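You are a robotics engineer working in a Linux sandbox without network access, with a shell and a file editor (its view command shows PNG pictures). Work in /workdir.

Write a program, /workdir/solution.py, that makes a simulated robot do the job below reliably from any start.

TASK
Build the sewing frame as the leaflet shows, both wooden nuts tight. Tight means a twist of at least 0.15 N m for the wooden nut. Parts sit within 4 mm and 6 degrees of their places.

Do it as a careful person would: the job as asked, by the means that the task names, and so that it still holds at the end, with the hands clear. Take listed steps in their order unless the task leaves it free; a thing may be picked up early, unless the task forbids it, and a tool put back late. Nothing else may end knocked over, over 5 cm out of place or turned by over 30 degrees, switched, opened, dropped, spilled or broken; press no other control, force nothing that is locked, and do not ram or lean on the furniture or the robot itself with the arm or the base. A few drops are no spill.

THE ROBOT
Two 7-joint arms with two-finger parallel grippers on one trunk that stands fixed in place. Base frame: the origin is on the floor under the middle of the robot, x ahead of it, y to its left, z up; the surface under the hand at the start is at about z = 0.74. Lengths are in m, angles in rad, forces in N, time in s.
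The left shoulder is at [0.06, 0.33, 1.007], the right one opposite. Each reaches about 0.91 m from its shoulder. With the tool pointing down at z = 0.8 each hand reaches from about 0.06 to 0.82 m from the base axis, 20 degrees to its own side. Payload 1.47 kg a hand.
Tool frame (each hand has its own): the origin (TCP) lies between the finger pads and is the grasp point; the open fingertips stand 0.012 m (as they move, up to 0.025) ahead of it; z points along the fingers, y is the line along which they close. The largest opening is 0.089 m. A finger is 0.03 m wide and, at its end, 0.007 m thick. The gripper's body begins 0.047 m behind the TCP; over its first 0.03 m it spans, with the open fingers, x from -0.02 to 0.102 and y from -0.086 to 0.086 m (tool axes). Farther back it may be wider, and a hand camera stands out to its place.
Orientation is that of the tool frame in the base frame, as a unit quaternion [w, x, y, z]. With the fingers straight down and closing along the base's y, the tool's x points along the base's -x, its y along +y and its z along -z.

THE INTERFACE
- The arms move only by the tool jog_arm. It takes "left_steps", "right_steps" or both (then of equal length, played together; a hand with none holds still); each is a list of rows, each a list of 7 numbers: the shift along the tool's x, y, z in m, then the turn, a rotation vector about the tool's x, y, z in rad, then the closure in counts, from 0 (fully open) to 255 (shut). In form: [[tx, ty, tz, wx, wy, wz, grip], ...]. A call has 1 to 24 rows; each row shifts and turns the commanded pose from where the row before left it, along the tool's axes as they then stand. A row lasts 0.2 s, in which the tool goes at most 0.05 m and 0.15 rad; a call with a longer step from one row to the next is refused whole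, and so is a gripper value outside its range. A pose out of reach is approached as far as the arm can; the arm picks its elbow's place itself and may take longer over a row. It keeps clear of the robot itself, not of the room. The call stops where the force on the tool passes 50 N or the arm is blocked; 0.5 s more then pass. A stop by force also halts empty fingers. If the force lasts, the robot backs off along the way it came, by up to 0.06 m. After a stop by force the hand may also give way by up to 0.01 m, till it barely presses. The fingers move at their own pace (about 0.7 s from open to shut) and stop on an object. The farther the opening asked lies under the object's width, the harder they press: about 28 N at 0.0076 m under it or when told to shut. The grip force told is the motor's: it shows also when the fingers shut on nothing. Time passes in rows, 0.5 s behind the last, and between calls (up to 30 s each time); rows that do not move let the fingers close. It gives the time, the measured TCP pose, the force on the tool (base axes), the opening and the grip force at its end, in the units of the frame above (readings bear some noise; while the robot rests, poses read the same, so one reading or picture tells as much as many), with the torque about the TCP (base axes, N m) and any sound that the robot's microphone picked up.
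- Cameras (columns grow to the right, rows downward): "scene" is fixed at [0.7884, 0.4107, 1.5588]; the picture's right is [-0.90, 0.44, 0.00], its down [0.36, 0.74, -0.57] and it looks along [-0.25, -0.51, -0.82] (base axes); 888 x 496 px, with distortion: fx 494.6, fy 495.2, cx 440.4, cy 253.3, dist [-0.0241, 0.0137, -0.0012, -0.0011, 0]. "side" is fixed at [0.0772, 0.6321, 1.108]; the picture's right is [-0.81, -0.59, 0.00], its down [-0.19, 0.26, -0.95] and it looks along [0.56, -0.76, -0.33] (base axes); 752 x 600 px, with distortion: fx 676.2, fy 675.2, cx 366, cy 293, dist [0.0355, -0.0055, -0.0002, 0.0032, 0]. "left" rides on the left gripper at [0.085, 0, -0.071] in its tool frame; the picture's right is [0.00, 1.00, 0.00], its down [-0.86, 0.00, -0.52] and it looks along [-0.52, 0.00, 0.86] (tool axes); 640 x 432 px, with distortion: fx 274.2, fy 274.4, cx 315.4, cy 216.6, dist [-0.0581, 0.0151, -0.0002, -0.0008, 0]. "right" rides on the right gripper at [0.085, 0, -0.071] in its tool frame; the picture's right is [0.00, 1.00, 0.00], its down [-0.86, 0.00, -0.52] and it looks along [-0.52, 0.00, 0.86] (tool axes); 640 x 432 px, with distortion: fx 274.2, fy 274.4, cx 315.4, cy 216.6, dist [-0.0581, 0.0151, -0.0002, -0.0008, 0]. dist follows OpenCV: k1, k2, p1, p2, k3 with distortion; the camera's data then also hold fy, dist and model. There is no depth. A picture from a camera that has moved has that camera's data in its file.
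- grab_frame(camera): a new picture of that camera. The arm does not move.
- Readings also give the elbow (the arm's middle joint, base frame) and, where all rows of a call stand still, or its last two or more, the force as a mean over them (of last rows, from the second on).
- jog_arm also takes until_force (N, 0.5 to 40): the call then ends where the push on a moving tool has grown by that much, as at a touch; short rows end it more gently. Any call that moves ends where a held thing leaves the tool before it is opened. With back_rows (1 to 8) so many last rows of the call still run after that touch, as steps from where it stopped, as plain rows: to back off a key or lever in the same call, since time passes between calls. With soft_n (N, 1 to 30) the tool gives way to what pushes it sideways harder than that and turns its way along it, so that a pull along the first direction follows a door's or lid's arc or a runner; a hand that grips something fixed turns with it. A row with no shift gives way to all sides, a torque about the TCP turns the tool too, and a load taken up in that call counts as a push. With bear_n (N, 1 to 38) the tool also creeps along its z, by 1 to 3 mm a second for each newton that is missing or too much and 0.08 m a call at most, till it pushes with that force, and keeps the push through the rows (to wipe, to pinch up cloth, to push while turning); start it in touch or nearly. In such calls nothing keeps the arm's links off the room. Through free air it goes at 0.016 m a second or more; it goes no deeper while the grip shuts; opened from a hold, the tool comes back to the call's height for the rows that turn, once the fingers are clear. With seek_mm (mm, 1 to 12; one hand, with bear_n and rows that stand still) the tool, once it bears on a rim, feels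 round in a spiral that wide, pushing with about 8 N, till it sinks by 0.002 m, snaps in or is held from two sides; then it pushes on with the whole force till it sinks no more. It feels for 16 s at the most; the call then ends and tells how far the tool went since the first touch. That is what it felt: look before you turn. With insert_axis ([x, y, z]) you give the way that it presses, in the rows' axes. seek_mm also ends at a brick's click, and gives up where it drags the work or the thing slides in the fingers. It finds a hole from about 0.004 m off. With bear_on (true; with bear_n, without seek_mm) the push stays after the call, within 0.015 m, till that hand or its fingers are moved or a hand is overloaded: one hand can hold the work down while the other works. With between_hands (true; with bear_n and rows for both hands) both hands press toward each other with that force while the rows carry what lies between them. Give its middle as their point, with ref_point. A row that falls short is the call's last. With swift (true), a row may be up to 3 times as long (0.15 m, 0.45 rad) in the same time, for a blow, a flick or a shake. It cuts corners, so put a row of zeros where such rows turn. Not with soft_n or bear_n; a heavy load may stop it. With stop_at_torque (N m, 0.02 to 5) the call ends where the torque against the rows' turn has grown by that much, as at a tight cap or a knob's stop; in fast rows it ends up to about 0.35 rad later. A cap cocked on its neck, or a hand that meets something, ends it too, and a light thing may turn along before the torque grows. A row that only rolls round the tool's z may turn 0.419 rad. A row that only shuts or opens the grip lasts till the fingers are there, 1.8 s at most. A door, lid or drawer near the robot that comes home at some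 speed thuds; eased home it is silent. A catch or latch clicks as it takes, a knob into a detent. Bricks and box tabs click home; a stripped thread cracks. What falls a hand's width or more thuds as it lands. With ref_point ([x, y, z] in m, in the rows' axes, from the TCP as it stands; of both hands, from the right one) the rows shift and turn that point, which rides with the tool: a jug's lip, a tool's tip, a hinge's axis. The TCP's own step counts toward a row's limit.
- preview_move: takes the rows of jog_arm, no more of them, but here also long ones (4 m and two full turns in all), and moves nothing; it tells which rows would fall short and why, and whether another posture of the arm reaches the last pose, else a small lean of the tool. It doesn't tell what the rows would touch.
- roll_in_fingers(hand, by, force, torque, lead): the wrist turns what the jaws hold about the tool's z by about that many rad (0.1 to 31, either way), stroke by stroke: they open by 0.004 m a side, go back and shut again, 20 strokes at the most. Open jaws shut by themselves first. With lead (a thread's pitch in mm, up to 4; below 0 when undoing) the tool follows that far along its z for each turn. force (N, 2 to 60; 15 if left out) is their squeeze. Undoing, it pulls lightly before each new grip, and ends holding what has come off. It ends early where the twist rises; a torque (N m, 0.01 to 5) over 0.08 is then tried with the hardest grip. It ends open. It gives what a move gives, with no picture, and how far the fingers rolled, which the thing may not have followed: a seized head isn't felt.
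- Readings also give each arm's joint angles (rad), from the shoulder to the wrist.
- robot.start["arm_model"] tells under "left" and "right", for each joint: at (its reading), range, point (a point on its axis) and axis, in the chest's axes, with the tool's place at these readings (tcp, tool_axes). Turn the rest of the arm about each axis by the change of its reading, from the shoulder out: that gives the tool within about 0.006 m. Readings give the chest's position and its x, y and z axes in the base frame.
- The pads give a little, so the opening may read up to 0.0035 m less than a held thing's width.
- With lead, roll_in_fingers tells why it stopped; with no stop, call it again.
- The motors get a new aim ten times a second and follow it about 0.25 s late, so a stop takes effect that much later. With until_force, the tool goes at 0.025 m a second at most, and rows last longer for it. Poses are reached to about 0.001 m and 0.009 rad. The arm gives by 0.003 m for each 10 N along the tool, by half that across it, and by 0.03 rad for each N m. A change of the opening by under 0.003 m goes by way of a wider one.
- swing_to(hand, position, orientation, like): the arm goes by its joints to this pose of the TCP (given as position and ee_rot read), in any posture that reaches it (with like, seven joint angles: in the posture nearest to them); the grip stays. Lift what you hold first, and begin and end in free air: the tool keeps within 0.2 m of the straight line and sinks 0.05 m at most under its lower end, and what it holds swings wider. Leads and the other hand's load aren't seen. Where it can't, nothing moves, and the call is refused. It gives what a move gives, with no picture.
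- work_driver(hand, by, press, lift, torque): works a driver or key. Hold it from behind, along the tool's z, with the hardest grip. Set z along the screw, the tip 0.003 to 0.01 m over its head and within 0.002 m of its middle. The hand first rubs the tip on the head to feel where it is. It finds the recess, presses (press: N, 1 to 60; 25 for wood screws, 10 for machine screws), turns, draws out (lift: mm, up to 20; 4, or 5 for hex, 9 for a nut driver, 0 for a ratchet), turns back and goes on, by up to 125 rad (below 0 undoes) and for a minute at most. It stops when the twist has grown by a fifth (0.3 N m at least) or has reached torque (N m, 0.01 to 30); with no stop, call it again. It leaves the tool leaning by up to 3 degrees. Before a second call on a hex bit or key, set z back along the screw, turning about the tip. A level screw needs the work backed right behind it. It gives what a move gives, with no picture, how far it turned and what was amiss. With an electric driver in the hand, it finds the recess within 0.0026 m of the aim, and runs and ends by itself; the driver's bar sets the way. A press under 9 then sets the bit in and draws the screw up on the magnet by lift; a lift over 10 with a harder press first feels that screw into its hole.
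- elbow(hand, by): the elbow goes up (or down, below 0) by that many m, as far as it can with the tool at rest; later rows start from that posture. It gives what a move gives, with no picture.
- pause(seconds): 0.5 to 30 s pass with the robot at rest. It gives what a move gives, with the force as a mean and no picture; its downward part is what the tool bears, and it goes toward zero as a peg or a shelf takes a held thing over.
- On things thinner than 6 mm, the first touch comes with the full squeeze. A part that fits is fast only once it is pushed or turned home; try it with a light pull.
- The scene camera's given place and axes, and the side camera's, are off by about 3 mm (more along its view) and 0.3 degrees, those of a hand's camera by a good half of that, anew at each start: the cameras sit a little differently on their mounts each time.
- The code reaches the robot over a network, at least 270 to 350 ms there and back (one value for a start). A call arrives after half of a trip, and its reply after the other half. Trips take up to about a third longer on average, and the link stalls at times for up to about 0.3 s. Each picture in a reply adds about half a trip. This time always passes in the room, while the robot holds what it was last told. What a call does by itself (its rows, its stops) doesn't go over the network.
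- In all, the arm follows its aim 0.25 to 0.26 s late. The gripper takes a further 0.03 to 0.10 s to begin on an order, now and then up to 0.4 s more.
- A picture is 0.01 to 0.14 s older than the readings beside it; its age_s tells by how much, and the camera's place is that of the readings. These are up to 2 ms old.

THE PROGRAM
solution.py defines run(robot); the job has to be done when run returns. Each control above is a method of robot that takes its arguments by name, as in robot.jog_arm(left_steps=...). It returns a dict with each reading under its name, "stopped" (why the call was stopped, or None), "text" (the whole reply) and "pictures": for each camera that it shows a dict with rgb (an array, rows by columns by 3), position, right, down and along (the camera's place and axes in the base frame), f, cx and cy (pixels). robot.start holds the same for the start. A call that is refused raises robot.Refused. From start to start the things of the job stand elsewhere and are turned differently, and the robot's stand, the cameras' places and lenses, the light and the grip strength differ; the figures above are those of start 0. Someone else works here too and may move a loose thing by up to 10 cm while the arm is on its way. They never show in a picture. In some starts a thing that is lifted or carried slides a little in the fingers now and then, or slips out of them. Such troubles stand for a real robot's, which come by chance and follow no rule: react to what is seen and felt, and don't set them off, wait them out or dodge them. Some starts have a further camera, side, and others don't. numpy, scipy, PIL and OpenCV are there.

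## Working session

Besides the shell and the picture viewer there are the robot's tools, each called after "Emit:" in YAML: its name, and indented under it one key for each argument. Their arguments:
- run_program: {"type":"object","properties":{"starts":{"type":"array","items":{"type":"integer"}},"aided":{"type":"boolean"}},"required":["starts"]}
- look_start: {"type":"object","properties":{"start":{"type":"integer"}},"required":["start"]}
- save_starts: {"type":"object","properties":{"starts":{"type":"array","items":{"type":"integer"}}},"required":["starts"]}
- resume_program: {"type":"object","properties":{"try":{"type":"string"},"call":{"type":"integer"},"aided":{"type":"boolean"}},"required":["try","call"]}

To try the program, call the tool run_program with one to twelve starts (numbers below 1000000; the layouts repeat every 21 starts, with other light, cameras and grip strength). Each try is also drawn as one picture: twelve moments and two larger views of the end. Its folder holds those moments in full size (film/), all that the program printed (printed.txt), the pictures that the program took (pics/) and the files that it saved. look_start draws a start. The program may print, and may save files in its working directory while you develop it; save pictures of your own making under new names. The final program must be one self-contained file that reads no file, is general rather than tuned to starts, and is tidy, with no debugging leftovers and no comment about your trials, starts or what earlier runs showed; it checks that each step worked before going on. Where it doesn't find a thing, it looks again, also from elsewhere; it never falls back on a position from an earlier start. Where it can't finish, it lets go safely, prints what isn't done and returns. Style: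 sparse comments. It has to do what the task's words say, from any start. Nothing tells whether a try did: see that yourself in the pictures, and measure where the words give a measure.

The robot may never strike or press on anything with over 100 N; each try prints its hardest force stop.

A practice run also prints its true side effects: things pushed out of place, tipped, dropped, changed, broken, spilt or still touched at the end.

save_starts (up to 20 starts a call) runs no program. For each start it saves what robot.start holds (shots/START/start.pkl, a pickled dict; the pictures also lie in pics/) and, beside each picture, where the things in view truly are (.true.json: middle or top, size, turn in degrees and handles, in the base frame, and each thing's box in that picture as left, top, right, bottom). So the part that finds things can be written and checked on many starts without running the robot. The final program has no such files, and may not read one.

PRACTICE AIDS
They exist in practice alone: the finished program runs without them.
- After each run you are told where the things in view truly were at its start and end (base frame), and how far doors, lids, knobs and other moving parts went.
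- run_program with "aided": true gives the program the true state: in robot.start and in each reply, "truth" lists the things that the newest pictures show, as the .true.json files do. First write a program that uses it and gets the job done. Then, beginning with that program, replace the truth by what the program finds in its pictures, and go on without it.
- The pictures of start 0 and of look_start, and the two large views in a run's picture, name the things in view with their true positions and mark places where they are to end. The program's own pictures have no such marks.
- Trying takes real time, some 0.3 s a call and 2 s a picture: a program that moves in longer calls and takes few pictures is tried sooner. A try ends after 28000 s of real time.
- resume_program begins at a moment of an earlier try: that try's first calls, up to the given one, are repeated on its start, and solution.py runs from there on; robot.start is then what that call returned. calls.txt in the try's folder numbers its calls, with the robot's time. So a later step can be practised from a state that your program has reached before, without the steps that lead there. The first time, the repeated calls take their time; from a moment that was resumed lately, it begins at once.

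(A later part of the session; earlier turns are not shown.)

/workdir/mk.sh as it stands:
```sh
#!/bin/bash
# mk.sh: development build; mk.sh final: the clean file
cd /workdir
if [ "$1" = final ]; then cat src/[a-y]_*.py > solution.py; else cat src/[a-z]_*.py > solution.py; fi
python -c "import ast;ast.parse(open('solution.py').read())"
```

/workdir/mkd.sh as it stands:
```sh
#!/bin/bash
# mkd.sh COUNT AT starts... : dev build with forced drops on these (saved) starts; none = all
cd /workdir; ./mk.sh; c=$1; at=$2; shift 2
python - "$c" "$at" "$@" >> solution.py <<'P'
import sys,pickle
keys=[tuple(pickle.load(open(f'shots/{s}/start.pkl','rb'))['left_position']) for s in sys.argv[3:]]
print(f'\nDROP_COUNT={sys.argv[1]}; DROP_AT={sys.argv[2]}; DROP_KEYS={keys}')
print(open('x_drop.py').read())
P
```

View /workdir/runs/028_start117/film.png

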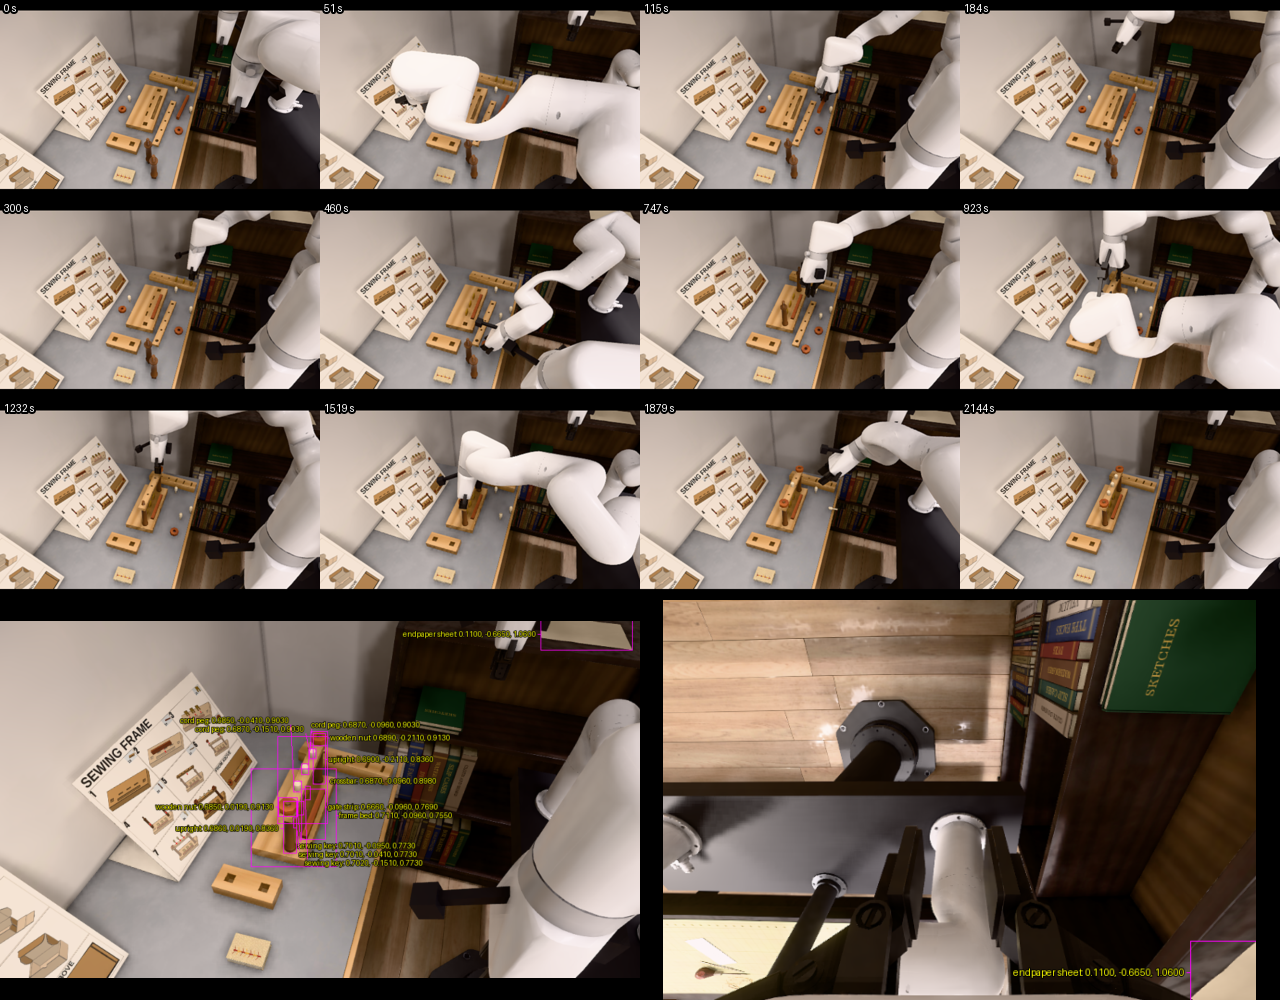

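```bash
cd /workdir; grep -ihoE "(crack|thud|click)[a-z ]*" runs/028_*/log.txt | sort | uniq -c; grep -h "^cpu" runs/028_*/log.txt | tr '\n' ';'; ./mkd.sh 4 None
```

```text
      6 thud
      2 thud 
cpu 43.424435333 pics 85;cpu 54.680313221 pics 80;cpu 73.932573211 pics 112;cpu 86.301154068 pics 114;cpu 46.244542144 pics 83;cpu 88.24016302700001 pics 130;cpu 59.163698713 pics 101;cpu 96.84266118 pics 119;cpu 50.10627297 pics 83;cpu 62.233246916 pics 107;cpu 67.374925212 pics 106;cpu 57.697585568 pics 96;
```

Emit:
run_program:
  starts: [124,125,126,127,128,129,130,131,132,133,134,135]
  aided: true

```text
start 124: the program ran to its end; ended at 2182 s after 927 calls; force stops 0; side effects: none; picture: runs/029_start124/film.png
truly, at the start (base frame, m): frame bed middle [0.692, -0.061, 0.755], turned -90.0 degrees; upright middle [0.797, -0.065, 0.828], turned -72.0 degrees; upright middle [0.584, 0.104, 0.828], turned -110.0 degrees; crossbar middle [0.583, -0.097, 0.748], turned -87.0 degrees; gate strip middle [0.469, -0.163, 0.751], turned -92.0 degrees; sewing key middle [0.532, -0.348, 0.777], turned -82.0 degrees; cord peg middle [0.695, -0.239, 0.763], turned -171.0 degrees; sewing key middle [0.576, -0.342, 0.777], turned -82.0 degrees; cord peg middle [0.792, -0.131, 0.763], turned 22.0 degrees; sewing key middle [0.619, -0.336, 0.777], turned -82.0 degrees; cord peg middle [0.63, -0.247, 0.763], turned 85.0 degrees; wooden nut middle [0.525, 0.132, 0.747], turned 166.0 degrees; wooden nut middle [0.541, 0.293, 0.747], turned 162.0 degrees; miniature book middle [0.635, 0.265, 0.749], turned -87.0 degrees; upright block middle [0.695, 0.135, 0.755], turned -90.0 degrees; brown mailer right inner wall middle [0.585, 0.369, 0.741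], turned to -0.0 degrees (shut 90.0, open 0.0)
truly, at the end (base frame, m): frame bed middle [0.692, -0.061, 0.755], turned -90.0 degrees; upright middle [0.67, -0.176, 0.836], turned -92.0 degrees; upright middle [0.67, 0.054, 0.836], turned -93.0 degrees; crossbar middle [0.67, -0.061, 0.898], turned -90.0 degrees; gate strip middle [0.647, -0.061, 0.769], turned -90.0 degrees; sewing key middle [0.683, -0.062, 0.773], turned 90.0 degrees; cord peg middle [0.669, -0.116, 0.903], turned -171.0 degrees; sewing key middle [0.683, -0.007, 0.773], turned -90.0 degrees; cord peg middle [0.67, -0.062, 0.903], turned 82.0 degrees; sewing key middle [0.682, -0.116, 0.773], turned -88.0 degrees; cord peg middle [0.669, -0.007, 0.903], turned 85.0 degrees; wooden nut middle [0.67, -0.176, 0.913], turned 150.0 degrees; wooden nut middle [0.67, 0.054, 0.913], turned 142.0 degrees; brown mailer right front ear middle [0.506, 0.442, 0.741], turned to -0.0 degrees (shut 90.0, open 0.0); endpaper sheet middle [0.06, -0.665, 1.06]
truly, parts that move: brown mailer right inner wall turns from 90 (shut) to 0 (open) degrees: -0 at the start, -0 to -0 on the way, -0 at the end; brown mailer right front ear turns from 90 (shut) to 0 (open) degrees: -0 at the start, -0 to -0 on the way, -0 at the end; brown mailer right lid wing turns from 90 (shut) to 0 (open) degrees: 0 at the start, 0 to 0 on the way, 0 at the end; brown mailer right wall top turns from 90 (shut) to 0 (open) degrees: -0 at the start, -0 to -0 on the way, -0 at the end; cover of the sketches book turns from 0 (shut) to 178 (open) degrees: -0 at the start, -0 to -0 on the way, -0 at the end; cover of the day book book turns from 0 (shut) to 178 (open) degrees: -0 at the start, -0 to -0 on the way, -0 at the end
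Trouble: the key was dropped on purpose.
Trouble: the key was dropped on purpose.
Trouble: the key slipped out.
Trouble: the crossbar slipped out.
Trouble: the key doesn't look seated.
Trouble: the upright was dropped on purpose.
Trouble: the nut was dropped on purpose.
The sewing frame is built.
VERDICT ok worst 1.6 []

start 125: the program ran to its end; ended at 1706 s after 727 calls; force stops 0; side effects: none; picture: runs/029_start125/film.png
truly, at the start (base frame, m): frame bed middle [0.522, -0.059, 0.755], turned -90.0 degrees; upright middle [0.581, 0.105, 0.768], turned -124.0 degrees; upright middle [0.423, 0.199, 0.828], turned -86.0 degrees; crossbar middle [0.394, -0.015, 0.748], turned -92.0 degrees; gate strip middle [0.32, -0.035, 0.751], turned -92.0 degrees; sewing key middle [0.332, -0.246, 0.777], turned -90.0 degrees; cord peg middle [0.635, -0.117, 0.763], turned -46.0 degrees; sewing key middle [0.376, -0.245, 0.777], turned -90.0 degrees; cord peg middle [0.316, -0.169, 0.763], turned -100.0 degrees; sewing key middle [0.42, -0.245, 0.777], turned -90.0 degrees; cord peg middle [0.38, -0.323, 0.763], turned -81.0 degrees; wooden nut middle [0.375, 0.269, 0.747], turned 67.0 degrees; wooden nut middle [0.653, 0.146, 0.747], turned -10.0 degrees; upright block middle [0.543, 0.172, 0.755], turned -89.0 degrees; peg block middle [0.442, -0.245, 0.757], turned -90.0 degrees; miniature book middle [0.485, 0.315, 0.749], turned -87.0 degrees
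truly, at the end (base frame, m): frame bed middle [0.522, -0.059, 0.755], turned -90.0 degrees; upright middle [0.501, -0.174, 0.836], turned -93.0 degrees; upright middle [0.5, 0.056, 0.836], turned -92.0 degrees; crossbar middle [0.502, -0.059, 0.898], turned -90.0 degrees; gate strip middle [0.477, -0.06, 0.769], turned -90.0 degrees; sewing key middle [0.512, -0.115, 0.773], turned -89.0 degrees; cord peg middle [0.502, -0.058, 0.903], turned -45.0 degrees; sewing key middle [0.512, -0.059, 0.773], turned -90.0 degrees; cord peg middle [0.501, -0.004, 0.903], turned -72.0 degrees; sewing key middle [0.512, -0.005, 0.773], turned 90.0 degrees; cord peg middle [0.502, -0.113, 0.903], turned -19.0 degrees; wooden nut middle [0.501, 0.056, 0.913], turned 47.0 degrees; wooden nut middle [0.501, -0.174, 0.913], turned 16.0 degrees; peg block middle [0.442, -0.245, 0.757], turned -90.0 degrees; miniature book middle [0.485, 0.315, 0.749], turned -87.0 degrees; brown mailer right inner wall middle [0.435, 0.419, 0.741], turned to -0.0 degrees (shut 90.0, open 0.0)
truly, parts that move: brown mailer right inner wall turns from 90 (shut) to 0 (open) degrees: -0 at the start, -0 to -0 on the way, -0 at the end; cover of the sketches book turns from 0 (shut) to 178 (open) degrees: -0 at the start, -0 to -0 on the way, -0 at the end; brown mailer right wall top turns from 90 (shut) to 0 (open) degrees: -0 at the start, -0 to -0 on the way, -0 at the end; cover of the day book book turns from 0 (shut) to 178 (open) degrees: -0 at the start, -0 to -0 on the way, -0 at the end
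Trouble: the strip was dropped on purpose.
Trouble: the key was dropped on purpose.
Trouble: the key was dropped on purpose.
Trouble: the crossbar was moved.
Trouble: the peg was dropped on purpose.
The sewing frame is built.
VERDICT ok worst 2.3 []

start 126: the program ran to its end; ended at 3575 s after 1745 calls; force stops 0; side effects: frame nut on the floor; picture: runs/029_start126/film.png
truly, at the start (base frame, m): frame bed middle [0.61, -0.02, 0.755], turned -89.0 degrees; upright middle [0.752, -0.016, 0.828], turned -149.0 degrees; upright middle [0.779, 0.228, 0.828], turned 9.0 degrees; crossbar middle [0.493, -0.023, 0.748], turned -88.0 degrees; gate strip middle [0.421, 0.046, 0.751], turned 93.0 degrees; sewing key middle [0.443, -0.25, 0.777], turned -84.0 degrees; cord peg middle [0.731, -0.083, 0.763], turned -124.0 degrees; sewing key middle [0.487, -0.245, 0.777], turned -84.0 degrees; cord peg middle [0.569, -0.325, 0.763], turned -122.0 degrees; sewing key middle [0.53, -0.241, 0.777], turned -84.0 degrees; cord peg middle [0.588, -0.202, 0.77], turned 84.0 degrees; wooden nut middle [0.474, 0.167, 0.747], turned -144.0 degrees; wooden nut middle [0.46, 0.244, 0.747], turned 35.0 degrees; peg block middle [0.552, -0.238, 0.757], turned -84.0 degrees; miniature book middle [0.585, 0.315, 0.749], turned -87.0 degrees; upright block middle [0.645, 0.185, 0.755], turned -90.0 degrees
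truly, at the end (base frame, m): frame bed middle [0.61, -0.02, 0.755], turned -89.0 degrees; upright middle [0.59, -0.135, 0.836], turned 1.0 degrees; upright middle [0.586, 0.095, 0.836], turned -1.0 degrees; crossbar middle [0.589, -0.019, 0.898], turned -89.0 degrees; gate strip middle [0.566, -0.021, 0.769], turned 91.0 degrees; sewing key middle [0.6, -0.019, 0.773], turned -89.0 degrees; cord peg middle [0.731, -0.083, 0.763], turned -124.0 degrees; sewing key middle [0.6, 0.035, 0.773], turned 91.0 degrees; cord peg middle [0.569, -0.325, 0.763], turned -122.0 degrees; sewing key middle [0.601, -0.074, 0.773], turned -90.0 degrees; cord peg middle [0.588, -0.202, 0.77], turned 84.0 degrees; wooden nut middle [0.668, 0.971, 0.019], turned 76.0 degrees; wooden nut middle [0.586, 0.095, 0.913], turned 7.0 degrees; peg block middle [0.552, -0.238, 0.757], turned -84.0 degrees; brown mailer right front ear middle [0.456, 0.493, 0.741], turned to -0.0 degrees (shut 90.0, open 0.0); brown mailer right inner wall middle [0.535, 0.419, 0.741], turned to -0.0 degrees (shut 90.0, open 0.0)
truly, parts that move: brown mailer right front ear turns from 90 (shut) to 0 (open) degrees: -0 at the start, -0 to -0 on the way, -0 at the end; brown mailer right inner wall turns from 90 (shut) to 0 (open) degrees: -0 at the start, -0 to -0 on the way, -0 at the end; brown mailer right wall top turns from 90 (shut) to 0 (open) degrees: -0 at the start, -0 to -0 on the way, -0 at the end; cover of the sketches book turns from 0 (shut) to 178 (open) degrees: -0 at the start, -0 to -0 on the way, -0 at the end; cover of the day book book turns from 0 (shut) to 178 (open) degrees: -0 at the start, -0 to -0 on the way, -0 at the end; brown mailer right lid wing turns from 90 (shut) to 0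 (open) degrees: 0 at the start, 0 to 0 on the way, 0 at the end; brown mailer right back ear turns from 90 (shut) to 0 (open) degrees: 0 at the start, 0 to 0 on the way, 0 at the end
Trouble: the key was dropped on purpose.
Trouble: the upright was dropped on purpose.
Trouble: the crossbar isn't where it was.
Trouble: the nut slipped out.
Trouble: no loose nut was found.
Trouble: no loose nut was found.
Trouble: no loose nut was found.
Trouble: no loose nut was found.
Trouble: no loose nut was found.
Trouble: no loose nut was found.
Trouble: no loose nut was found.
Trouble: no loose nut was found.
Trouble: no loose nut was found.
Trouble: no loose nut was found.
Not fitted: 1 x nut, 3 x peg
VERDICT BAD worst 232.7 [('nut', 230, 0), ('peg', 233, 0), ('peg', 210, 0), ('peg', 184, 7)]

start 127: the program ran to its end; ended at 2037 s after 891 calls; force stops 0; side effects: none; picture: runs/029_start127/film.png
truly, at the start (base frame, m): frame bed middle [0.64, -0.071, 0.755], turned -96.0 degrees; upright middle [0.494, 0.227, 0.828], turned 176.0 degrees; upright middle [0.646, 0.201, 0.828], turned -25.0 degrees; crossbar middle [0.504, -0.081, 0.748], turned -86.0 degrees; gate strip middle [0.448, -0.153, 0.751], turned -85.0 degrees; sewing key middle [0.475, -0.29, 0.777], turned -90.0 degrees; cord peg middle [0.667, -0.26, 0.771], turned -174.0 degrees; sewing key middle [0.519, -0.29, 0.777], turned -90.0 degrees; cord peg middle [0.655, -0.363, 0.763], turned 81.0 degrees; sewing key middle [0.563, -0.29, 0.777], turned -90.0 degrees; cord peg middle [0.512, -0.245, 0.763], turned 48.0 degrees; wooden nut middle [0.48, 0.139, 0.747], turned 175.0 degrees; wooden nut middle [0.432, -0.004, 0.747], turned 132.0 degrees; upright block middle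 [0.645, 0.135, 0.755], turned -90.0 degrees; miniature book middle [0.585, 0.265, 0.749], turned -87.0 degrees; peg block middle [0.585, -0.29, 0.757], turned -90.0 degrees
truly, at the end (base frame, m): frame bed middle [0.64, -0.071, 0.755], turned -96.0 degrees; upright middle [0.629, 0.046, 0.836], turned 172.0 degrees; upright middle [0.607, -0.183, 0.836], turned -8.0 degrees; crossbar middle [0.617, -0.069, 0.898], turned -96.0 degrees; gate strip middle [0.595, -0.066, 0.769], turned -96.0 degrees; sewing key middle [0.635, -0.016, 0.773], turned -95.0 degrees; cord peg middle [0.622, -0.014, 0.903], turned -132.0 degrees; sewing key middle [0.63, -0.07, 0.773], turned -96.0 degrees; cord peg middle [0.618, -0.069, 0.903], turned 76.0 degrees; sewing key middle [0.625, -0.125, 0.773], turned -96.0 degrees; cord peg middle [0.612, -0.124, 0.903], turned 57.0 degrees; wooden nut middle [0.629, 0.046, 0.913], turned 53.0 degrees; wooden nut middle [0.607, -0.183, 0.913], turned 98.0 degrees; brown mailer right front ear middle [0.456, 0.443, 0.741], turned to -0.0 degrees (shut 90.0, open 0.0); brown mailer right inner wall middle [0.535, 0.369, 0.741], turned to -0.0 degrees (shut 90.0, open 0.0); brown mailer right outer wall middle [0.535, 0.432, 0.741], turned to -0.0 degrees (shut 90.0, open 0.0)
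truly, parts that move: brown mailer right front ear turns from 90 (shut) to 0 (open) degrees: -0 at the start, -0 to -0 on the way, -0 at the end; brown mailer right inner wall turns from 90 (shut) to 0 (open) degrees: -0 at the start, -0 to -0 on the way, -0 at the end; brown mailer right wall top turns from 90 (shut) to 0 (open) degrees: -0 at the start, -0 to -0 on the way, -0 at the end; brown mailer right lid wing turns from 90 (shut) to 0 (open) degrees: 0 at the start, 0 to 0 on the way, 0 at the end; cover of the sketches book turns from 0 (shut) to 178 (open) degrees: -0 at the start, -0 to -0 on the way, -0 at the end; cover of the day book book turns from 0 (shut) to 178 (open) degrees: -0 at the start, -0 to -0 on the way, -0 at the end; brown mailer right outer wall turns from 90 (shut) to 0 (open) degrees: -0 at the start, -0 to -0 on the way, -0 at the end
Trouble: something is in the way of the strip.
Trouble: the strip was dropped on purpose.
Trouble: the upright was dropped on purpose.
Trouble: the nut was dropped on purpose.
Trouble: the peg was dropped on purpose.
Trouble: no hand can take the peg.
Trouble: no hand can take the peg.
The sewing frame is built.
VERDICT ok worst 1.5 []

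start 128: the program ran to its end; ended at 1972 s after 1057 calls; force stops 0; side effects: none; picture: runs/029_start128/film.png
truly, at the start (base frame, m): frame bed middle [0.424, -0.024, 0.755], turned -88.0 degrees; upright middle [0.54, 0.049, 0.828], turned -9.0 degrees; upright middle [0.555, 0.301, 0.828], turned -103.0 degrees; crossbar middle [0.308, 0.004, 0.748], turned -89.0 degrees; gate strip middle [0.224, 0.072, 0.751], turned -80.0 degrees; sewing key middle [0.247, -0.267, 0.777], turned -86.0 degrees; cord peg middle [0.616, -0.316, 0.763], turned -75.0 degrees; sewing key middle [0.291, -0.264, 0.777], turned -86.0 degrees; cord peg middle [0.32, -0.164, 0.763], turned -98.0 degrees; sewing key middle [0.334, -0.261, 0.777], turned -86.0 degrees; cord peg middle [0.242, -0.145, 0.763], turned 143.0 degrees; wooden nut middle [0.286, 0.272, 0.747], turned 164.0 degrees; wooden nut middle [0.302, 0.183, 0.747], turned -75.0 degrees; upright block middle [0.445, 0.185, 0.755], turned -90.0 degrees; peg block middle [0.356, -0.26, 0.757], turned -86.0 degrees; frame leaflet middle [0.685, -0.018, 0.873], turned -90.0 degrees
truly, at the end (base frame, m): frame bed middle [0.424, -0.024, 0.755], turned -88.0 degrees; upright middle [0.54, 0.049, 0.828], turned -9.0 degrees; upright middle [0.555, 0.301, 0.828], turned -103.0 degrees; crossbar middle [0.543, -0.215, 0.748], turned -88.0 degrees; gate strip middle [0.379, -0.026, 0.769], turned -88.0 degrees; sewing key middle [0.414, -0.024, 0.773], turned -88.0 degrees; cord peg middle [0.616, -0.316, 0.763], turned -75.0 degrees; sewing key middle [0.318, -0.225, 0.759], turned 166.0 degrees; cord peg middle [0.243, -0.075, 0.763], turned -96.0 degrees; sewing key middle [0.416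, -0.079, 0.773], turned -89.0 degrees; cord peg middle [0.244, 0.064, 0.763], turned 144.0 degrees; wooden nut middle [0.286, 0.272, 0.747], turned 164.0 degrees; wooden nut middle [0.302, 0.183, 0.747], turned -75.0 degrees; peg block middle [0.358, -0.259, 0.757], turned -86.0 degrees; miniature book middle [0.385, 0.315, 0.749], turned -87.0 degrees; brown mailer right inner wall middle [0.335, 0.419, 0.741], turned to -0.0 degrees (shut 90.0, open 0.0)
truly, parts that move: brown mailer right inner wall turns from 90 (shut) to 0 (open) degrees: -0 at the start, -0 to -0 on the way, -0 at the end; brown mailer right wall top turns from 90 (shut) to 0 (open) degrees: -0 at the start, -0 to -0 on the way, -0 at the end; cover of the sketches book turns from 0 (shut) to 178 (open) degrees: -0 at the start, -0 to -0 on the way, -0 at the end; cover of the day book book turns from 0 (shut) to 178 (open) degrees: -0 at the start, -0 to -0 on the way, -0 at the end
Trouble: the strip was moved.
Trouble: the strip was dropped on purpose.
Trouble: the strip slipped out.
Trouble: the key slipped out.
Trouble: the key was dropped on purpose.
Trouble: the key slipped out.
Trouble: the key isn't where it was.
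Trouble: the key slipped out.
Trouble: the crossbar slipped out.
Trouble: no hand can take the key.
Trouble: no hand can take the key.
Trouble: no hand can take the key.
Trouble: no hand can take the key.
Trouble: no hand can take the key.
Trouble: no hand can take the key.
Not fitted: 1 x key, 2 x upright, 1 x crossbar, 2 x nut, 3 x peg
VERDICT BAD worst 377.5 [('key', 55, 0), ('upright', 148, 0), ('upright', 232, 0), ('crossbar', 280, 0), ('nut', 213, 0), ('nut', 377, 0), ('peg', 212, 0), ('peg', 218, 0), ('peg', 213, 0)]

start 129: the program ran to its end; ended at 2239 s after 1027 calls; force stops 0; side effects: none; picture: runs/029_start129/film.png
truly, at the start (base frame, m): frame bed middle [0.715, -0.13, 0.755], turned -90.0 degrees; upright middle [0.829, -0.078, 0.828], turned 46.0 degrees; upright middle [0.588, 0.101, 0.828], turned 162.0 degrees; crossbar middle [0.614, -0.11, 0.748], turned -92.0 degrees; gate strip middle [0.53, -0.136, 0.751], turned -90.0 degrees; sewing key middle [0.575, -0.34, 0.777], turned -90.0 degrees; cord peg middle [0.554, -0.255, 0.763], turned -72.0 degrees; sewing key middle [0.619, -0.34, 0.777], turned -90.0 degrees; cord peg middle [0.544, -0.419, 0.763], turned -2.0 degrees; sewing key middle [0.663, -0.34, 0.777], turned -90.0 degrees; cord peg middle [0.582, -0.396, 0.763], turned -179.0 degrees; wooden nut middle [0.552, 0.03, 0.747], turned 124.0 degrees; wooden nut middle [0.559, 0.199, 0.747], turned 125.0 degrees; peg block middle [0.685, -0.34, 0.757], turned -90.0 degrees
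truly, at the end (base frame, m): frame bed middle [0.714, -0.13, 0.755], turned -90.0 degrees; upright middle [0.692, -0.015, 0.836], turned 87.0 degrees; upright middle [0.692, -0.245, 0.836], turned -92.0 degrees; crossbar middle [0.692, -0.131, 0.898], turned -90.0 degrees; gate strip middle [0.669, -0.13, 0.769], turned -90.0 degrees; sewing key middle [0.705, -0.075, 0.773], turned 90.0 degrees; cord peg middle [0.692, -0.185, 0.903], turned -72.0 degrees; sewing key middle [0.704, -0.185, 0.773], turned -90.0 degrees; cord peg middle [0.692, -0.076, 0.903], turned -11.0 degrees; sewing key middle [0.704, -0.131, 0.773], turned -90.0 degrees; cord peg middle [0.691, -0.13, 0.903], turned -149.0 degrees; wooden nut middle [0.692, -0.245, 0.913], turned 103.0 degrees; wooden nut middle [0.692, -0.015, 0.913], turned 103.0 degrees; brown mailer right front ear middle [0.556, 0.392, 0.741], turned to -0.0 degrees (shut 90.0, open 0.0)
truly, parts that move: brown mailer right front ear turns from 90 (shut) to 0 (open) degrees: -0 at the start, -0 to -0 on the way, -0 at the end; brown mailer right inner wall turns from 90 (shut) to 0 (open) degrees: -0 at the start, -0 to -0 on the way, -0 at the end; brown mailer right wall top turns from 90 (shut) to 0 (open) degrees: -0 at the start, -0 to -0 on the way, -0 at the end; cover of the sketches book turns from 0 (shut) to 178 (open) degrees: -0 at the start, -0 to -0 on the way, -0 at the end; cover of the day book book turns from 0 (shut) to 178 (open) degrees: -0 at the start, -0 to -0 on the way, -0 at the end
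Trouble: the strip slipped out.
Trouble: the upright was dropped on purpose.
Trouble: the upright was dropped on purpose.
Trouble: the nut was dropped on purpose.
Trouble: the crossbar isn't where it was.
Trouble: the peg was dropped on purpose.
The sewing frame is built.
VERDICT ok worst 1.0 []

start 130: the program ran to its end; ended at 1853 s after 850 calls; force stops 0; side effects: none; picture: runs/029_start130/film.png
truly, at the start (base frame, m): frame bed middle [0.616, -0.047, 0.755], turned -91.0 degrees; upright middle [0.759, -0.098, 0.828], turned -94.0 degrees; upright middle [0.758, 0.191, 0.828], turned -66.0 degrees; crossbar middle [0.497, -0.063, 0.748], turned -94.0 degrees; gate strip middle [0.448, 0.028, 0.751], turned 89.0 degrees; sewing key middle [0.427, -0.26, 0.777], turned -91.0 degrees; cord peg middle [0.417, -0.209, 0.763], turned -8.0 degrees; sewing key middle [0.471, -0.261, 0.777], turned -91.0 degrees; cord peg middle [0.764, -0.312, 0.763], turned -156.0 degrees; sewing key middle [0.515, -0.262, 0.777], turned -91.0 degrees; cord peg middle [0.72, -0.326, 0.763], turned 57.0 degrees; wooden nut middle [0.454, 0.237, 0.747], turned -47.0 degrees; wooden nut middle [0.734, 0.069, 0.747], turned -15.0 degrees; upright block middle [0.645, 0.185, 0.755], turned -90.0 degrees; peg block middle [0.537, -0.263, 0.757], turned -91.0 degrees; miniature book middle [0.585, 0.315, 0.749], turned -87.0 degrees
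truly, at the end (base frame, m): frame bed middle [0.619, -0.077, 0.755], turned -91.0 degrees; upright middle [0.596, -0.192, 0.836], turned -93.0 degrees; upright middle [0.598, 0.038, 0.836], turned -93.0 degrees; crossbar middle [0.597, -0.077, 0.898], turned -91.0 degrees; gate strip middle [0.574, -0.076, 0.769], turned 90.0 degrees; sewing key middle [0.609, -0.077, 0.773], turned -91.0 degrees; cord peg middle [0.597, -0.132, 0.903], turned -109.0 degrees; sewing key middle [0.609, -0.022, 0.773], turned -90.0 degrees; cord peg middle [0.598, -0.022, 0.903], turned -67.0 degrees; sewing key middle [0.608, -0.132, 0.773], turned -90.0 degrees; cord peg middle [0.597, -0.077, 0.903], turned 56.0 degrees; wooden nut middle [0.596, -0.192, 0.913], turned -49.0 degrees; wooden nut middle [0.598, 0.038, 0.913], turned -73.0 degrees; peg block middle [0.537, -0.263, 0.757], turned -91.0 degrees; brown mailer right front ear middle [0.456, 0.493, 0.741], turned to -0.0 degrees (shut 90.0, open 0.0); brown mailer right inner wall middle [0.535, 0.419, 0.741], turned to -0.0 degrees (shut 90.0, open 0.0)
truly, parts that move: cover of the sketches book turns from 0 (shut) to 178 (open) degrees: -0 at the start, -0 to -0 on the way, -0 at the end; brown mailer right front ear turns from 90 (shut) to 0 (open) degrees: -0 at the start, -0 to -0 on the way, -0 at the end; brown mailer right inner wall turns from 90 (shut) to 0 (open) degrees: -0 at the start, -0 to -0 on the way, -0 at the end; brown mailer right wall top turns from 90 (shut) to 0 (open) degrees: -0 at the start, -0 to -0 on the way, -0 at the end; cover of the day book book turns from 0 (shut) to 178 (open) degrees: -0 at the start, -0 to -0 on the way, -0 at the end
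Trouble: the strip was dropped on purpose.
Trouble: the key was dropped on purpose.
Trouble: the crossbar was dropped on purpose.
Trouble: the peg was dropped on purpose.
The sewing frame is built.
VERDICT ok worst 0.7 []

start 131: the program ran to its end; ended at 2391 s after 1142 calls; force stops 0; side effects: none; picture: runs/029_start131/film.png
truly, at the start (base frame, m): frame bed middle [0.65, -0.09, 0.755], turned -89.0 degrees; upright middle [0.727, 0.217, 0.828], turned -80.0 degrees; upright middle [0.496, 0.222, 0.828], turned -48.0 degrees; crossbar middle [0.548, -0.08, 0.748], turned -90.0 degrees; gate strip middle [0.474, -0.14, 0.751], turned -88.0 degrees; sewing key middle [0.494, -0.321, 0.777], turned -79.0 degrees; cord peg middle [0.789, -0.105, 0.763], turned -45.0 degrees; sewing key middle [0.537, -0.313, 0.777], turned -79.0 degrees; cord peg middle [0.589, -0.382, 0.763], turned 129.0 degrees; sewing key middle [0.581, -0.305, 0.777], turned -79.0 degrees; cord peg middle [0.806, -0.229, 0.763], turned 138.0 degrees; wooden nut middle [0.564, 0.129, 0.747], turned -30.0 degrees; wooden nut middle [0.486, 0.025, 0.747], turned -41.0 degrees; peg block middle [0.602, -0.3, 0.757], turned -79.0 degrees; upright block middle [0.695, 0.135, 0.755], turned -90.0 degrees; miniature book middle [0.635, 0.265, 0.749], turned -87.0 degrees
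truly, at the end (base frame, m): frame bed middle [0.65, -0.09, 0.755], turned -89.0 degrees; upright middle [0.626, 0.025, 0.836], turned -91.0 degrees; upright middle [0.631, -0.205, 0.836], turned -91.0 degrees; crossbar middle [0.628, -0.091, 0.898], turned -89.0 degrees; gate strip middle [0.605, -0.091, 0.769], turned -89.0 degrees; sewing key middle [0.639, -0.036, 0.773], turned -88.0 degrees; cord peg middle [0.629, -0.091, 0.903], turned 62.0 degrees; sewing key middle [0.641, -0.09, 0.773], turned -89.0 degrees; cord peg middle [0.63, -0.146, 0.903], turned 163.0 degrees; sewing key middle [0.642, -0.146, 0.773], turned -88.0 degrees; cord peg middle [0.641, -0.12, 0.778], turned 95.0 degrees; wooden nut middle [0.626, 0.025, 0.913], turned -44.0 degrees; wooden nut middle [0.631, -0.205, 0.913], turned -75.0 degrees; brown mailer right front ear middle [0.506, 0.442, 0.741], turned to -0.0 degrees (shut 90.0, open 0.0); endpaper sheet middle [0.06, -0.665, 1.06]; peg block middle [0.602, -0.3, 0.757], turned -79.0 degrees
truly, parts that move: brown mailer right front ear turns from 90 (shut) to 0 (open) degrees: -0 at the start, -0 to -0 on the way, -0 at the end; brown mailer right inner wall turns from 90 (shut) to 0 (open) degrees: -0 at the start, -0 to -0 on the way, -0 at the end; brown mailer right wall top turns from 90 (shut) to 0 (open) degrees: -0 at the start, -0 to -0 on the way, -0 at the end; cover of the sketches book turns from 0 (shut) to 178 (open) degrees: -0 at the start, -0 to -0 on the way, -0 at the end; cover of the day book book turns from 0 (shut) to 178 (open) degrees: -0 at the start, -0 to -0 on the way, -0 at the end
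Trouble: the strip was dropped on purpose.
Trouble: the nut was dropped on purpose.
Trouble: the peg was dropped on purpose.
Trouble: the peg was dropped on purpose.
Trouble: the peg isn't where it was.
Trouble: no hand can take the peg.
Trouble: no hand can take the peg.
Trouble: no hand can take the peg.
Trouble: no hand can take the peg.
Trouble: no hand can take the peg.
Trouble: no hand can take the peg.
Trouble: no hand can take the peg.
Trouble: no hand can take the peg.
Trouble: no hand can take the peg.
Trouble: no hand can take the peg.
Not fitted: 1 x peg
VERDICT BAD worst 55.5 [('peg', 55, 0)]

start 132: the program ran to its end; ended at 5452 s after 1743 calls; force stops 0; side effects: upright on the floor; picture: runs/029_start132/film.png
truly, at the start (base frame, m): frame bed middle [0.651, -0.079, 0.755], turned -91.0 degrees; upright middle [0.51, 0.143, 0.828], turned 129.0 degrees; upright middle [0.809, 0.158, 0.828], turned -147.0 degrees; crossbar middle [0.533, -0.082, 0.748], turned -91.0 degrees; gate strip middle [0.49, -0.08, 0.751], turned -90.0 degrees; sewing key middle [0.527, -0.28, 0.777], turned -92.0 degrees; cord peg middle [0.479, -0.21, 0.763], turned 25.0 degrees; sewing key middle [0.571, -0.281, 0.777], turned -92.0 degrees; cord peg middle [0.591, -0.342, 0.763], turned -18.0 degrees; sewing key middle [0.615, -0.282, 0.777], turned -92.0 degrees; cord peg middle [0.869, -0.311, 0.763], turned 31.0 degrees; wooden nut middle [0.583, 0.194, 0.747], turned -4.0 degrees; wooden nut middle [0.528, 0.262, 0.747], turned 55.0 degrees; peg block middle [0.637, -0.283, 0.757], turned -92.0 degrees; upright block middle [0.695, 0.135, 0.755], turned -90.0 degrees; miniature book middle [0.635, 0.265, 0.749], turned -87.0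 degrees
truly, at the end (base frame, m): frame bed middle [0.651, -0.079, 0.755], turned -91.0 degrees; upright middle [0.145, -0.52, 0.015], turned 109.0 degrees; upright middle [0.631, 0.036, 0.836], turned -179.0 degrees; crossbar middle [0.533, -0.082, 0.748], turned -91.0 degrees; gate strip middle [0.605, -0.078, 0.769], turned -91.0 degrees; sewing key middle [0.642, -0.024, 0.773], turned -90.0 degrees; cord peg middle [0.479, -0.21, 0.763], turned 25.0 degrees; sewing key middle [0.64, -0.135, 0.773], turned -91.0 degrees; cord peg middle [0.777, -0.183, 0.763], turned -93.0 degrees; sewing key middle [0.641, -0.08, 0.773], turned -91.0 degrees; cord peg middle [0.869, -0.311, 0.763], turned 31.0 degrees; wooden nut middle [0.583, 0.194, 0.747], turned -4.0 degrees; wooden nut middle [0.528, 0.262, 0.747], turned 55.0 degrees; brown mailer right front ear middle [0.506, 0.442, 0.741], turned to -0.0 degrees (shut 90.0, open 0.0); endpaper sheet middle [0.06, -0.665, 1.06]
truly, parts that move: brown mailer right front ear turns from 90 (shut) to 0 (open) degrees: -0 at the start, -0 to -0 on the way, -0 at the end; brown mailer right inner wall turns from 90 (shut) to 0 (open) degrees: -0 at the start, -0 to -0 on the way, -0 at the end; brown mailer right wall top turns from 90 (shut) to 0 (open) degrees: -0 at the start, -0 to -0 on the way, -0 at the end; cover of the sketches book turns from 0 (shut) to 178 (open) degrees: -0 at the start, -0 to -0 on the way, -0 at the end; cover of the day book book turns from 0 (shut) to 178 (open) degrees: -0 at the start, -0 to -0 on the way, -0 at the end
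Trouble: the upright was dropped on purpose.
Trouble: no hand can take the upright.
Trouble: the upright isn't where it was.
Trouble: no loose upright was found.
Trouble: no loose upright was found.
Trouble: no loose upright was found.
Trouble: no loose upright was found.
Trouble: no loose upright was found.
Trouble: no loose upright was found.
Trouble: the upright isn't where it was.
Trouble: no loose upright was found.
Not fitted: 1 x upright, 1 x crossbar, 2 x nut, 3 x peg
VERDICT BAD worst 423.9 [('upright', 230, 0), ('crossbar', 178, 0), ('nut', 234, 0), ('nut', 424, 0), ('peg', 258, 0), ('peg', 229, 0), ('peg', 210, 0)]

start 133: the program ran to its end; ended at 2164 s after 939 calls; force stops 0; side effects: none; picture: runs/029_start133/film.png
truly, at the start (base frame, m): frame bed middle [0.635, -0.078, 0.755], turned -91.0 degrees; upright middle [0.744, 0.066, 0.828], turned -136.0 degrees; upright middle [0.684, 0.219, 0.828], turned -142.0 degrees; crossbar middle [0.495, -0.124, 0.748], turned -90.0 degrees; gate strip middle [0.421, 0.005, 0.751], turned -99.0 degrees; sewing key middle [0.461, -0.307, 0.777], turned -89.0 degrees; cord peg middle [0.539, -0.044, 0.763], turned 96.0 degrees; sewing key middle [0.505, -0.306, 0.777], turned -89.0 degrees; cord peg middle [0.729, -0.197, 0.763], turned -112.0 degrees; sewing key middle [0.549, -0.305, 0.777], turned -89.0 degrees; cord peg middle [0.491, -0.364, 0.763], turned 163.0 degrees; wooden nut middle [0.437, 0.146, 0.747], turned -97.0 degrees; wooden nut middle [0.512, 0.059, 0.747], turned -83.0 degrees; peg block middle [0.571, -0.305, 0.757], turned -89.0 degrees; miniature book middle [0.585, 0.265, 0.749], turned -87.0 degrees; upright block middle [0.645, 0.135, 0.755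], turned -90.0 degrees
truly, at the end (base frame, m): frame bed middle [0.635, -0.078, 0.755], turned -91.0 degrees; upright middle [0.61, -0.192, 0.836], turned 176.0 degrees; upright middle [0.616, 0.037, 0.836], turned 176.0 degrees; crossbar middle [0.612, -0.078, 0.898], turned -91.0 degrees; gate strip middle [0.59, -0.077, 0.769], turned 89.0 degrees; sewing key middle [0.626, -0.023, 0.773], turned -91.0 degrees; cord peg middle [0.613, -0.078, 0.903], turned 64.0 degrees; sewing key middle [0.625, -0.078, 0.773], turned -91.0 degrees; cord peg middle [0.614, -0.023, 0.903], turned -113.0 degrees; sewing key middle [0.624, -0.133, 0.773], turned -91.0 degrees; cord peg middle [0.611, -0.133, 0.903], turned -169.0 degrees; wooden nut middle [0.61, -0.192, 0.913], turned -121.0 degrees; wooden nut middle [0.616, 0.037, 0.913], turned -115.0 degrees; brown mailer right front ear middle [0.456, 0.443, 0.741], turned to -0.0 degrees (shut 90.0, open 0.0); brown mailer right inner wall middle [0.535, 0.369, 0.741], turned to -0.0 degrees (shut 90.0, open 0.0); peg block middle [0.572, -0.305, 0.757], turned -89.0 degrees
truly, parts that move: brown mailer right front ear turns from 90 (shut) to 0 (open) degrees: -0 at the start, -0 to -0 on the way, -0 at the end; brown mailer right inner wall turns from 90 (shut) to 0 (open) degrees: -0 at the start, -0 to -0 on the way, -0 at the end; brown mailer right wall top turns from 90 (shut) to 0 (open) degrees: -0 at the start, -0 to -0 on the way, -0 at the end; cover of the sketches book turns from 0 (shut) to 178 (open) degrees: -0 at the start, -0 to -0 on the way, -0 at the end; cover of the day book book turns from 0 (shut) to 178 (open) degrees: -0 at the start, -0 to -0 on the way, -0 at the end; brown mailer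 right lid wing turns from 90 (shut) to 0 (open) degrees: 0 at the start, 0 to 0 on the way, 0 at the end
Trouble: the strip was dropped on purpose.
Trouble: the fingers missed the strip.
Trouble: the fingers missed the strip.
Trouble: the fingers missed the strip.
Trouble: the fingers missed the strip.
Trouble: the strip slipped out.
Trouble: the upright was dropped on purpose.
Trouble: the crossbar was dropped on purpose.
Trouble: the peg was dropped on purpose.
The sewing frame is built.
VERDICT ok worst 1.1 []

start 134: the program ran to its end; ended at 2644 s after 1175 calls; force stops 0; side effects: none; picture: runs/029_start134/film.png
truly, at the start (base frame, m): frame bed middle [0.612, -0.14, 0.755], turned -93.0 degrees; upright middle [0.732, 0.007, 0.828], turned 105.0 degrees; upright middle [0.698, 0.213, 0.828], turned 41.0 degrees; crossbar middle [0.503, -0.113, 0.748], turned -93.0 degrees; gate strip middle [0.433, -0.079, 0.751], turned -80.0 degrees; sewing key middle [0.45, -0.364, 0.777], turned -85.0 degrees; cord peg middle [0.472, -0.284, 0.763], turned 37.0 degrees; sewing key middle [0.494, -0.36, 0.777], turned -85.0 degrees; cord peg middle [0.412, -0.197, 0.763], turned 46.0 degrees; sewing key middle [0.538, -0.356, 0.777], turned -85.0 degrees; cord peg middle [0.803, -0.337, 0.763], turned 61.0 degrees; wooden nut middle [0.509, 0.087, 0.747], turned 146.0 degrees; wooden nut middle [0.437, 0.09, 0.747], turned -43.0 degrees; peg block middle [0.56, -0.354, 0.757], turned -85.0 degrees; upright block middle [0.645, 0.085, 0.755], turned -90.0 degrees; miniature book middle [0.585, 0.215, 0.749], turned -87.0 degrees
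truly, at the end (base frame, m): frame bed middle [0.612, -0.14, 0.755], turned -93.0 degrees; upright middle [0.585, -0.254, 0.836], turned 85.0 degrees; upright middle [0.596, -0.024, 0.836], turned -5.0 degrees; crossbar middle [0.591, -0.138, 0.898], turned 87.0 degrees; gate strip middle [0.567, -0.139, 0.769], turned -93.0 degrees; sewing key middle [0.602, -0.14, 0.773], turned -93.0 degrees; cord peg middle [0.589, -0.193, 0.903], turned 35.0 degrees; sewing key middle [0.6, -0.195, 0.773], turned -93.0 degrees; cord peg middle [0.593, -0.083, 0.903], turned 55.0 degrees; sewing key middle [0.605, -0.085, 0.773], turned -93.0 degrees; cord peg middle [0.591, -0.138, 0.903], turned 118.0 degrees; wooden nut middle [0.596, -0.024, 0.913], turned 113.0 degrees; wooden nut middle [0.585, -0.254, 0.913], turned 46.0 degrees; brown mailer right front ear middle [0.456, 0.393, 0.741], turned to -0.0 degrees (shut 90.0, open 0.0); brown mailer right inner wall middle [0.535, 0.319, 0.741], turned to -0.0 degrees (shut 90.0, open 0.0); brown mailer right wall top middle [0.535, 0.35, 0.741], turned to -0.0 degrees (shut 90.0, open 0.0)
truly, parts that move: brown mailer right front ear turns from 90 (shut) to 0 (open) degrees: -0 at the start, -0 to -0 on the way, -0 at the end; brown mailer right inner wall turns from 90 (shut) to 0 (open) degrees: -0 at the start, -0 to -0 on the way, -0 at the end; brown mailer right wall top turns from 90 (shut) to 0 (open) degrees: -0 at the start, -0 to -0 on the way, -0 at the end; brown mailer right back ear turns from 90 (shut) to 0 (open) degrees: 0 at the start, 0 to 0 on the way, 0 at the end; brown mailer right outer wall turns from 90 (shut) to 0 (open) degrees: -0 at the start, -0 to -0 on the way, -0 at the end; cover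 of the sketches book turns from 0 (shut) to 178 (open) degrees: -0 at the start, -0 to -0 on the way, -0 at the end; cover of the day book book turns from 0 (shut) to 178 (open) degrees: -0 at the start, -0 to -0 on the way, -0 at the end; brown mailer right lid wing turns from 90 (shut) to 0 (open) degrees: 0 at the start, 0 to 0 on the way, 0 at the end
Trouble: the strip was dropped on purpose.
Trouble: the strip slipped out.
Trouble: the fingers missed the strip.
Trouble: the key was dropped on purpose.
Trouble: the upright was dropped on purpose.
Trouble: the nut was dropped on purpose.
Trouble: the nut slipped out.
The sewing frame is built.
VERDICT ok worst 1.7 []

start 135: the program ran to its end; ended at 1692 s after 737 calls; force stops 0; side effects: none; picture: runs/029_start135/film.png
truly, at the start (base frame, m): frame bed middle [0.517, -0.027, 0.755], turned -94.0 degrees; upright middle [0.387, 0.185, 0.828], turned 66.0 degrees; upright middle [0.369, 0.271, 0.828], turned -55.0 degrees; crossbar middle [0.395, -0.04, 0.748], turned -88.0 degrees; gate strip middle [0.337, -0.028, 0.751], turned -94.0 degrees; sewing key middle [0.406, -0.291, 0.777], turned -76.0 degrees; cord peg middle [0.333, -0.289, 0.763], turned 64.0 degrees; sewing key middle [0.449, -0.281, 0.777], turned -76.0 degrees; cord peg middle [0.657, -0.092, 0.763], turned -9.0 degrees; sewing key middle [0.492, -0.27, 0.777], turned -76.0 degrees; cord peg middle [0.6, -0.277, 0.77], turned -165.0 degrees; wooden nut middle [0.326, 0.1, 0.747], turned -138.0 degrees; wooden nut middle [0.644, 0.074, 0.747], turned -164.0 degrees; peg block middle [0.513, -0.265, 0.757], turned -76.0 degrees; upright block middle [0.545, 0.185, 0.755], turned -90.0 degrees; miniature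 book middle [0.485, 0.315, 0.749], turned -87.0 degrees
truly, at the end (base frame, m): frame bed middle [0.517, -0.027, 0.755], turned -94.0 degrees; upright middle [0.487, -0.14, 0.836], turned 83.0 degrees; upright middle [0.503, 0.089, 0.836], turned -96.0 degrees; crossbar middle [0.494, -0.025, 0.898], turned -94.0 degrees; gate strip middle [0.472, -0.024, 0.769], turned -94.0 degrees; sewing key middle [0.51, 0.029, 0.773], turned -94.0 degrees; cord peg middle [0.494, -0.025, 0.903], turned 59.0 degrees; sewing key middle [0.503, -0.081, 0.773], turned -94.0 degrees; cord peg middle [0.497, 0.03, 0.903], turned -30.0 degrees; sewing key middle [0.507, -0.026, 0.773], turned 86.0 degrees; cord peg middle [0.49, -0.079, 0.903], turned -139.0 degrees; wooden nut middle [0.487, -0.14, 0.913], turned 4.0 degrees; wooden nut middle [0.503, 0.089, 0.913], turned 151.0 degrees; miniature book middle [0.485, 0.315, 0.749], turned -87.0 degrees; brown mailer right inner wall middle [0.435, 0.419, 0.741], turned to -0.0 degrees (shut 90.0, open 0.0); peg block middle [0.513, -0.265, 0.757], turned -76.0 degrees
truly, parts that move: brown mailer right inner wall turns from 90 (shut) to 0 (open) degrees: -0 at the start, -0 to -0 on the way, -0 at the end; brown mailer right wall top turns from 90 (shut) to 0 (open) degrees: -0 at the start, -0 to -0 on the way, -0 at the end; cover of the sketches book turns from 0 (shut) to 178 (open) degrees: -0 at the start, -0 to -0 on the way, -0 at the end; cover of the day book book turns from 0 (shut) to 178 (open) degrees: -0 at the start, -0 to -0 on the way, -0 at the end; brown mailer right lid wing turns from 90 (shut) to 0 (open) degrees: 0 at the start, 0 to 0 on the way, 0 at the end
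Trouble: the key was dropped on purpose.
Trouble: the key was dropped on purpose.
Trouble: the nut was dropped on purpose.
Trouble: the nut isn't where it was.
Trouble: the peg was dropped on purpose.
The sewing frame is built.
VERDICT ok worst 2.1 []
```

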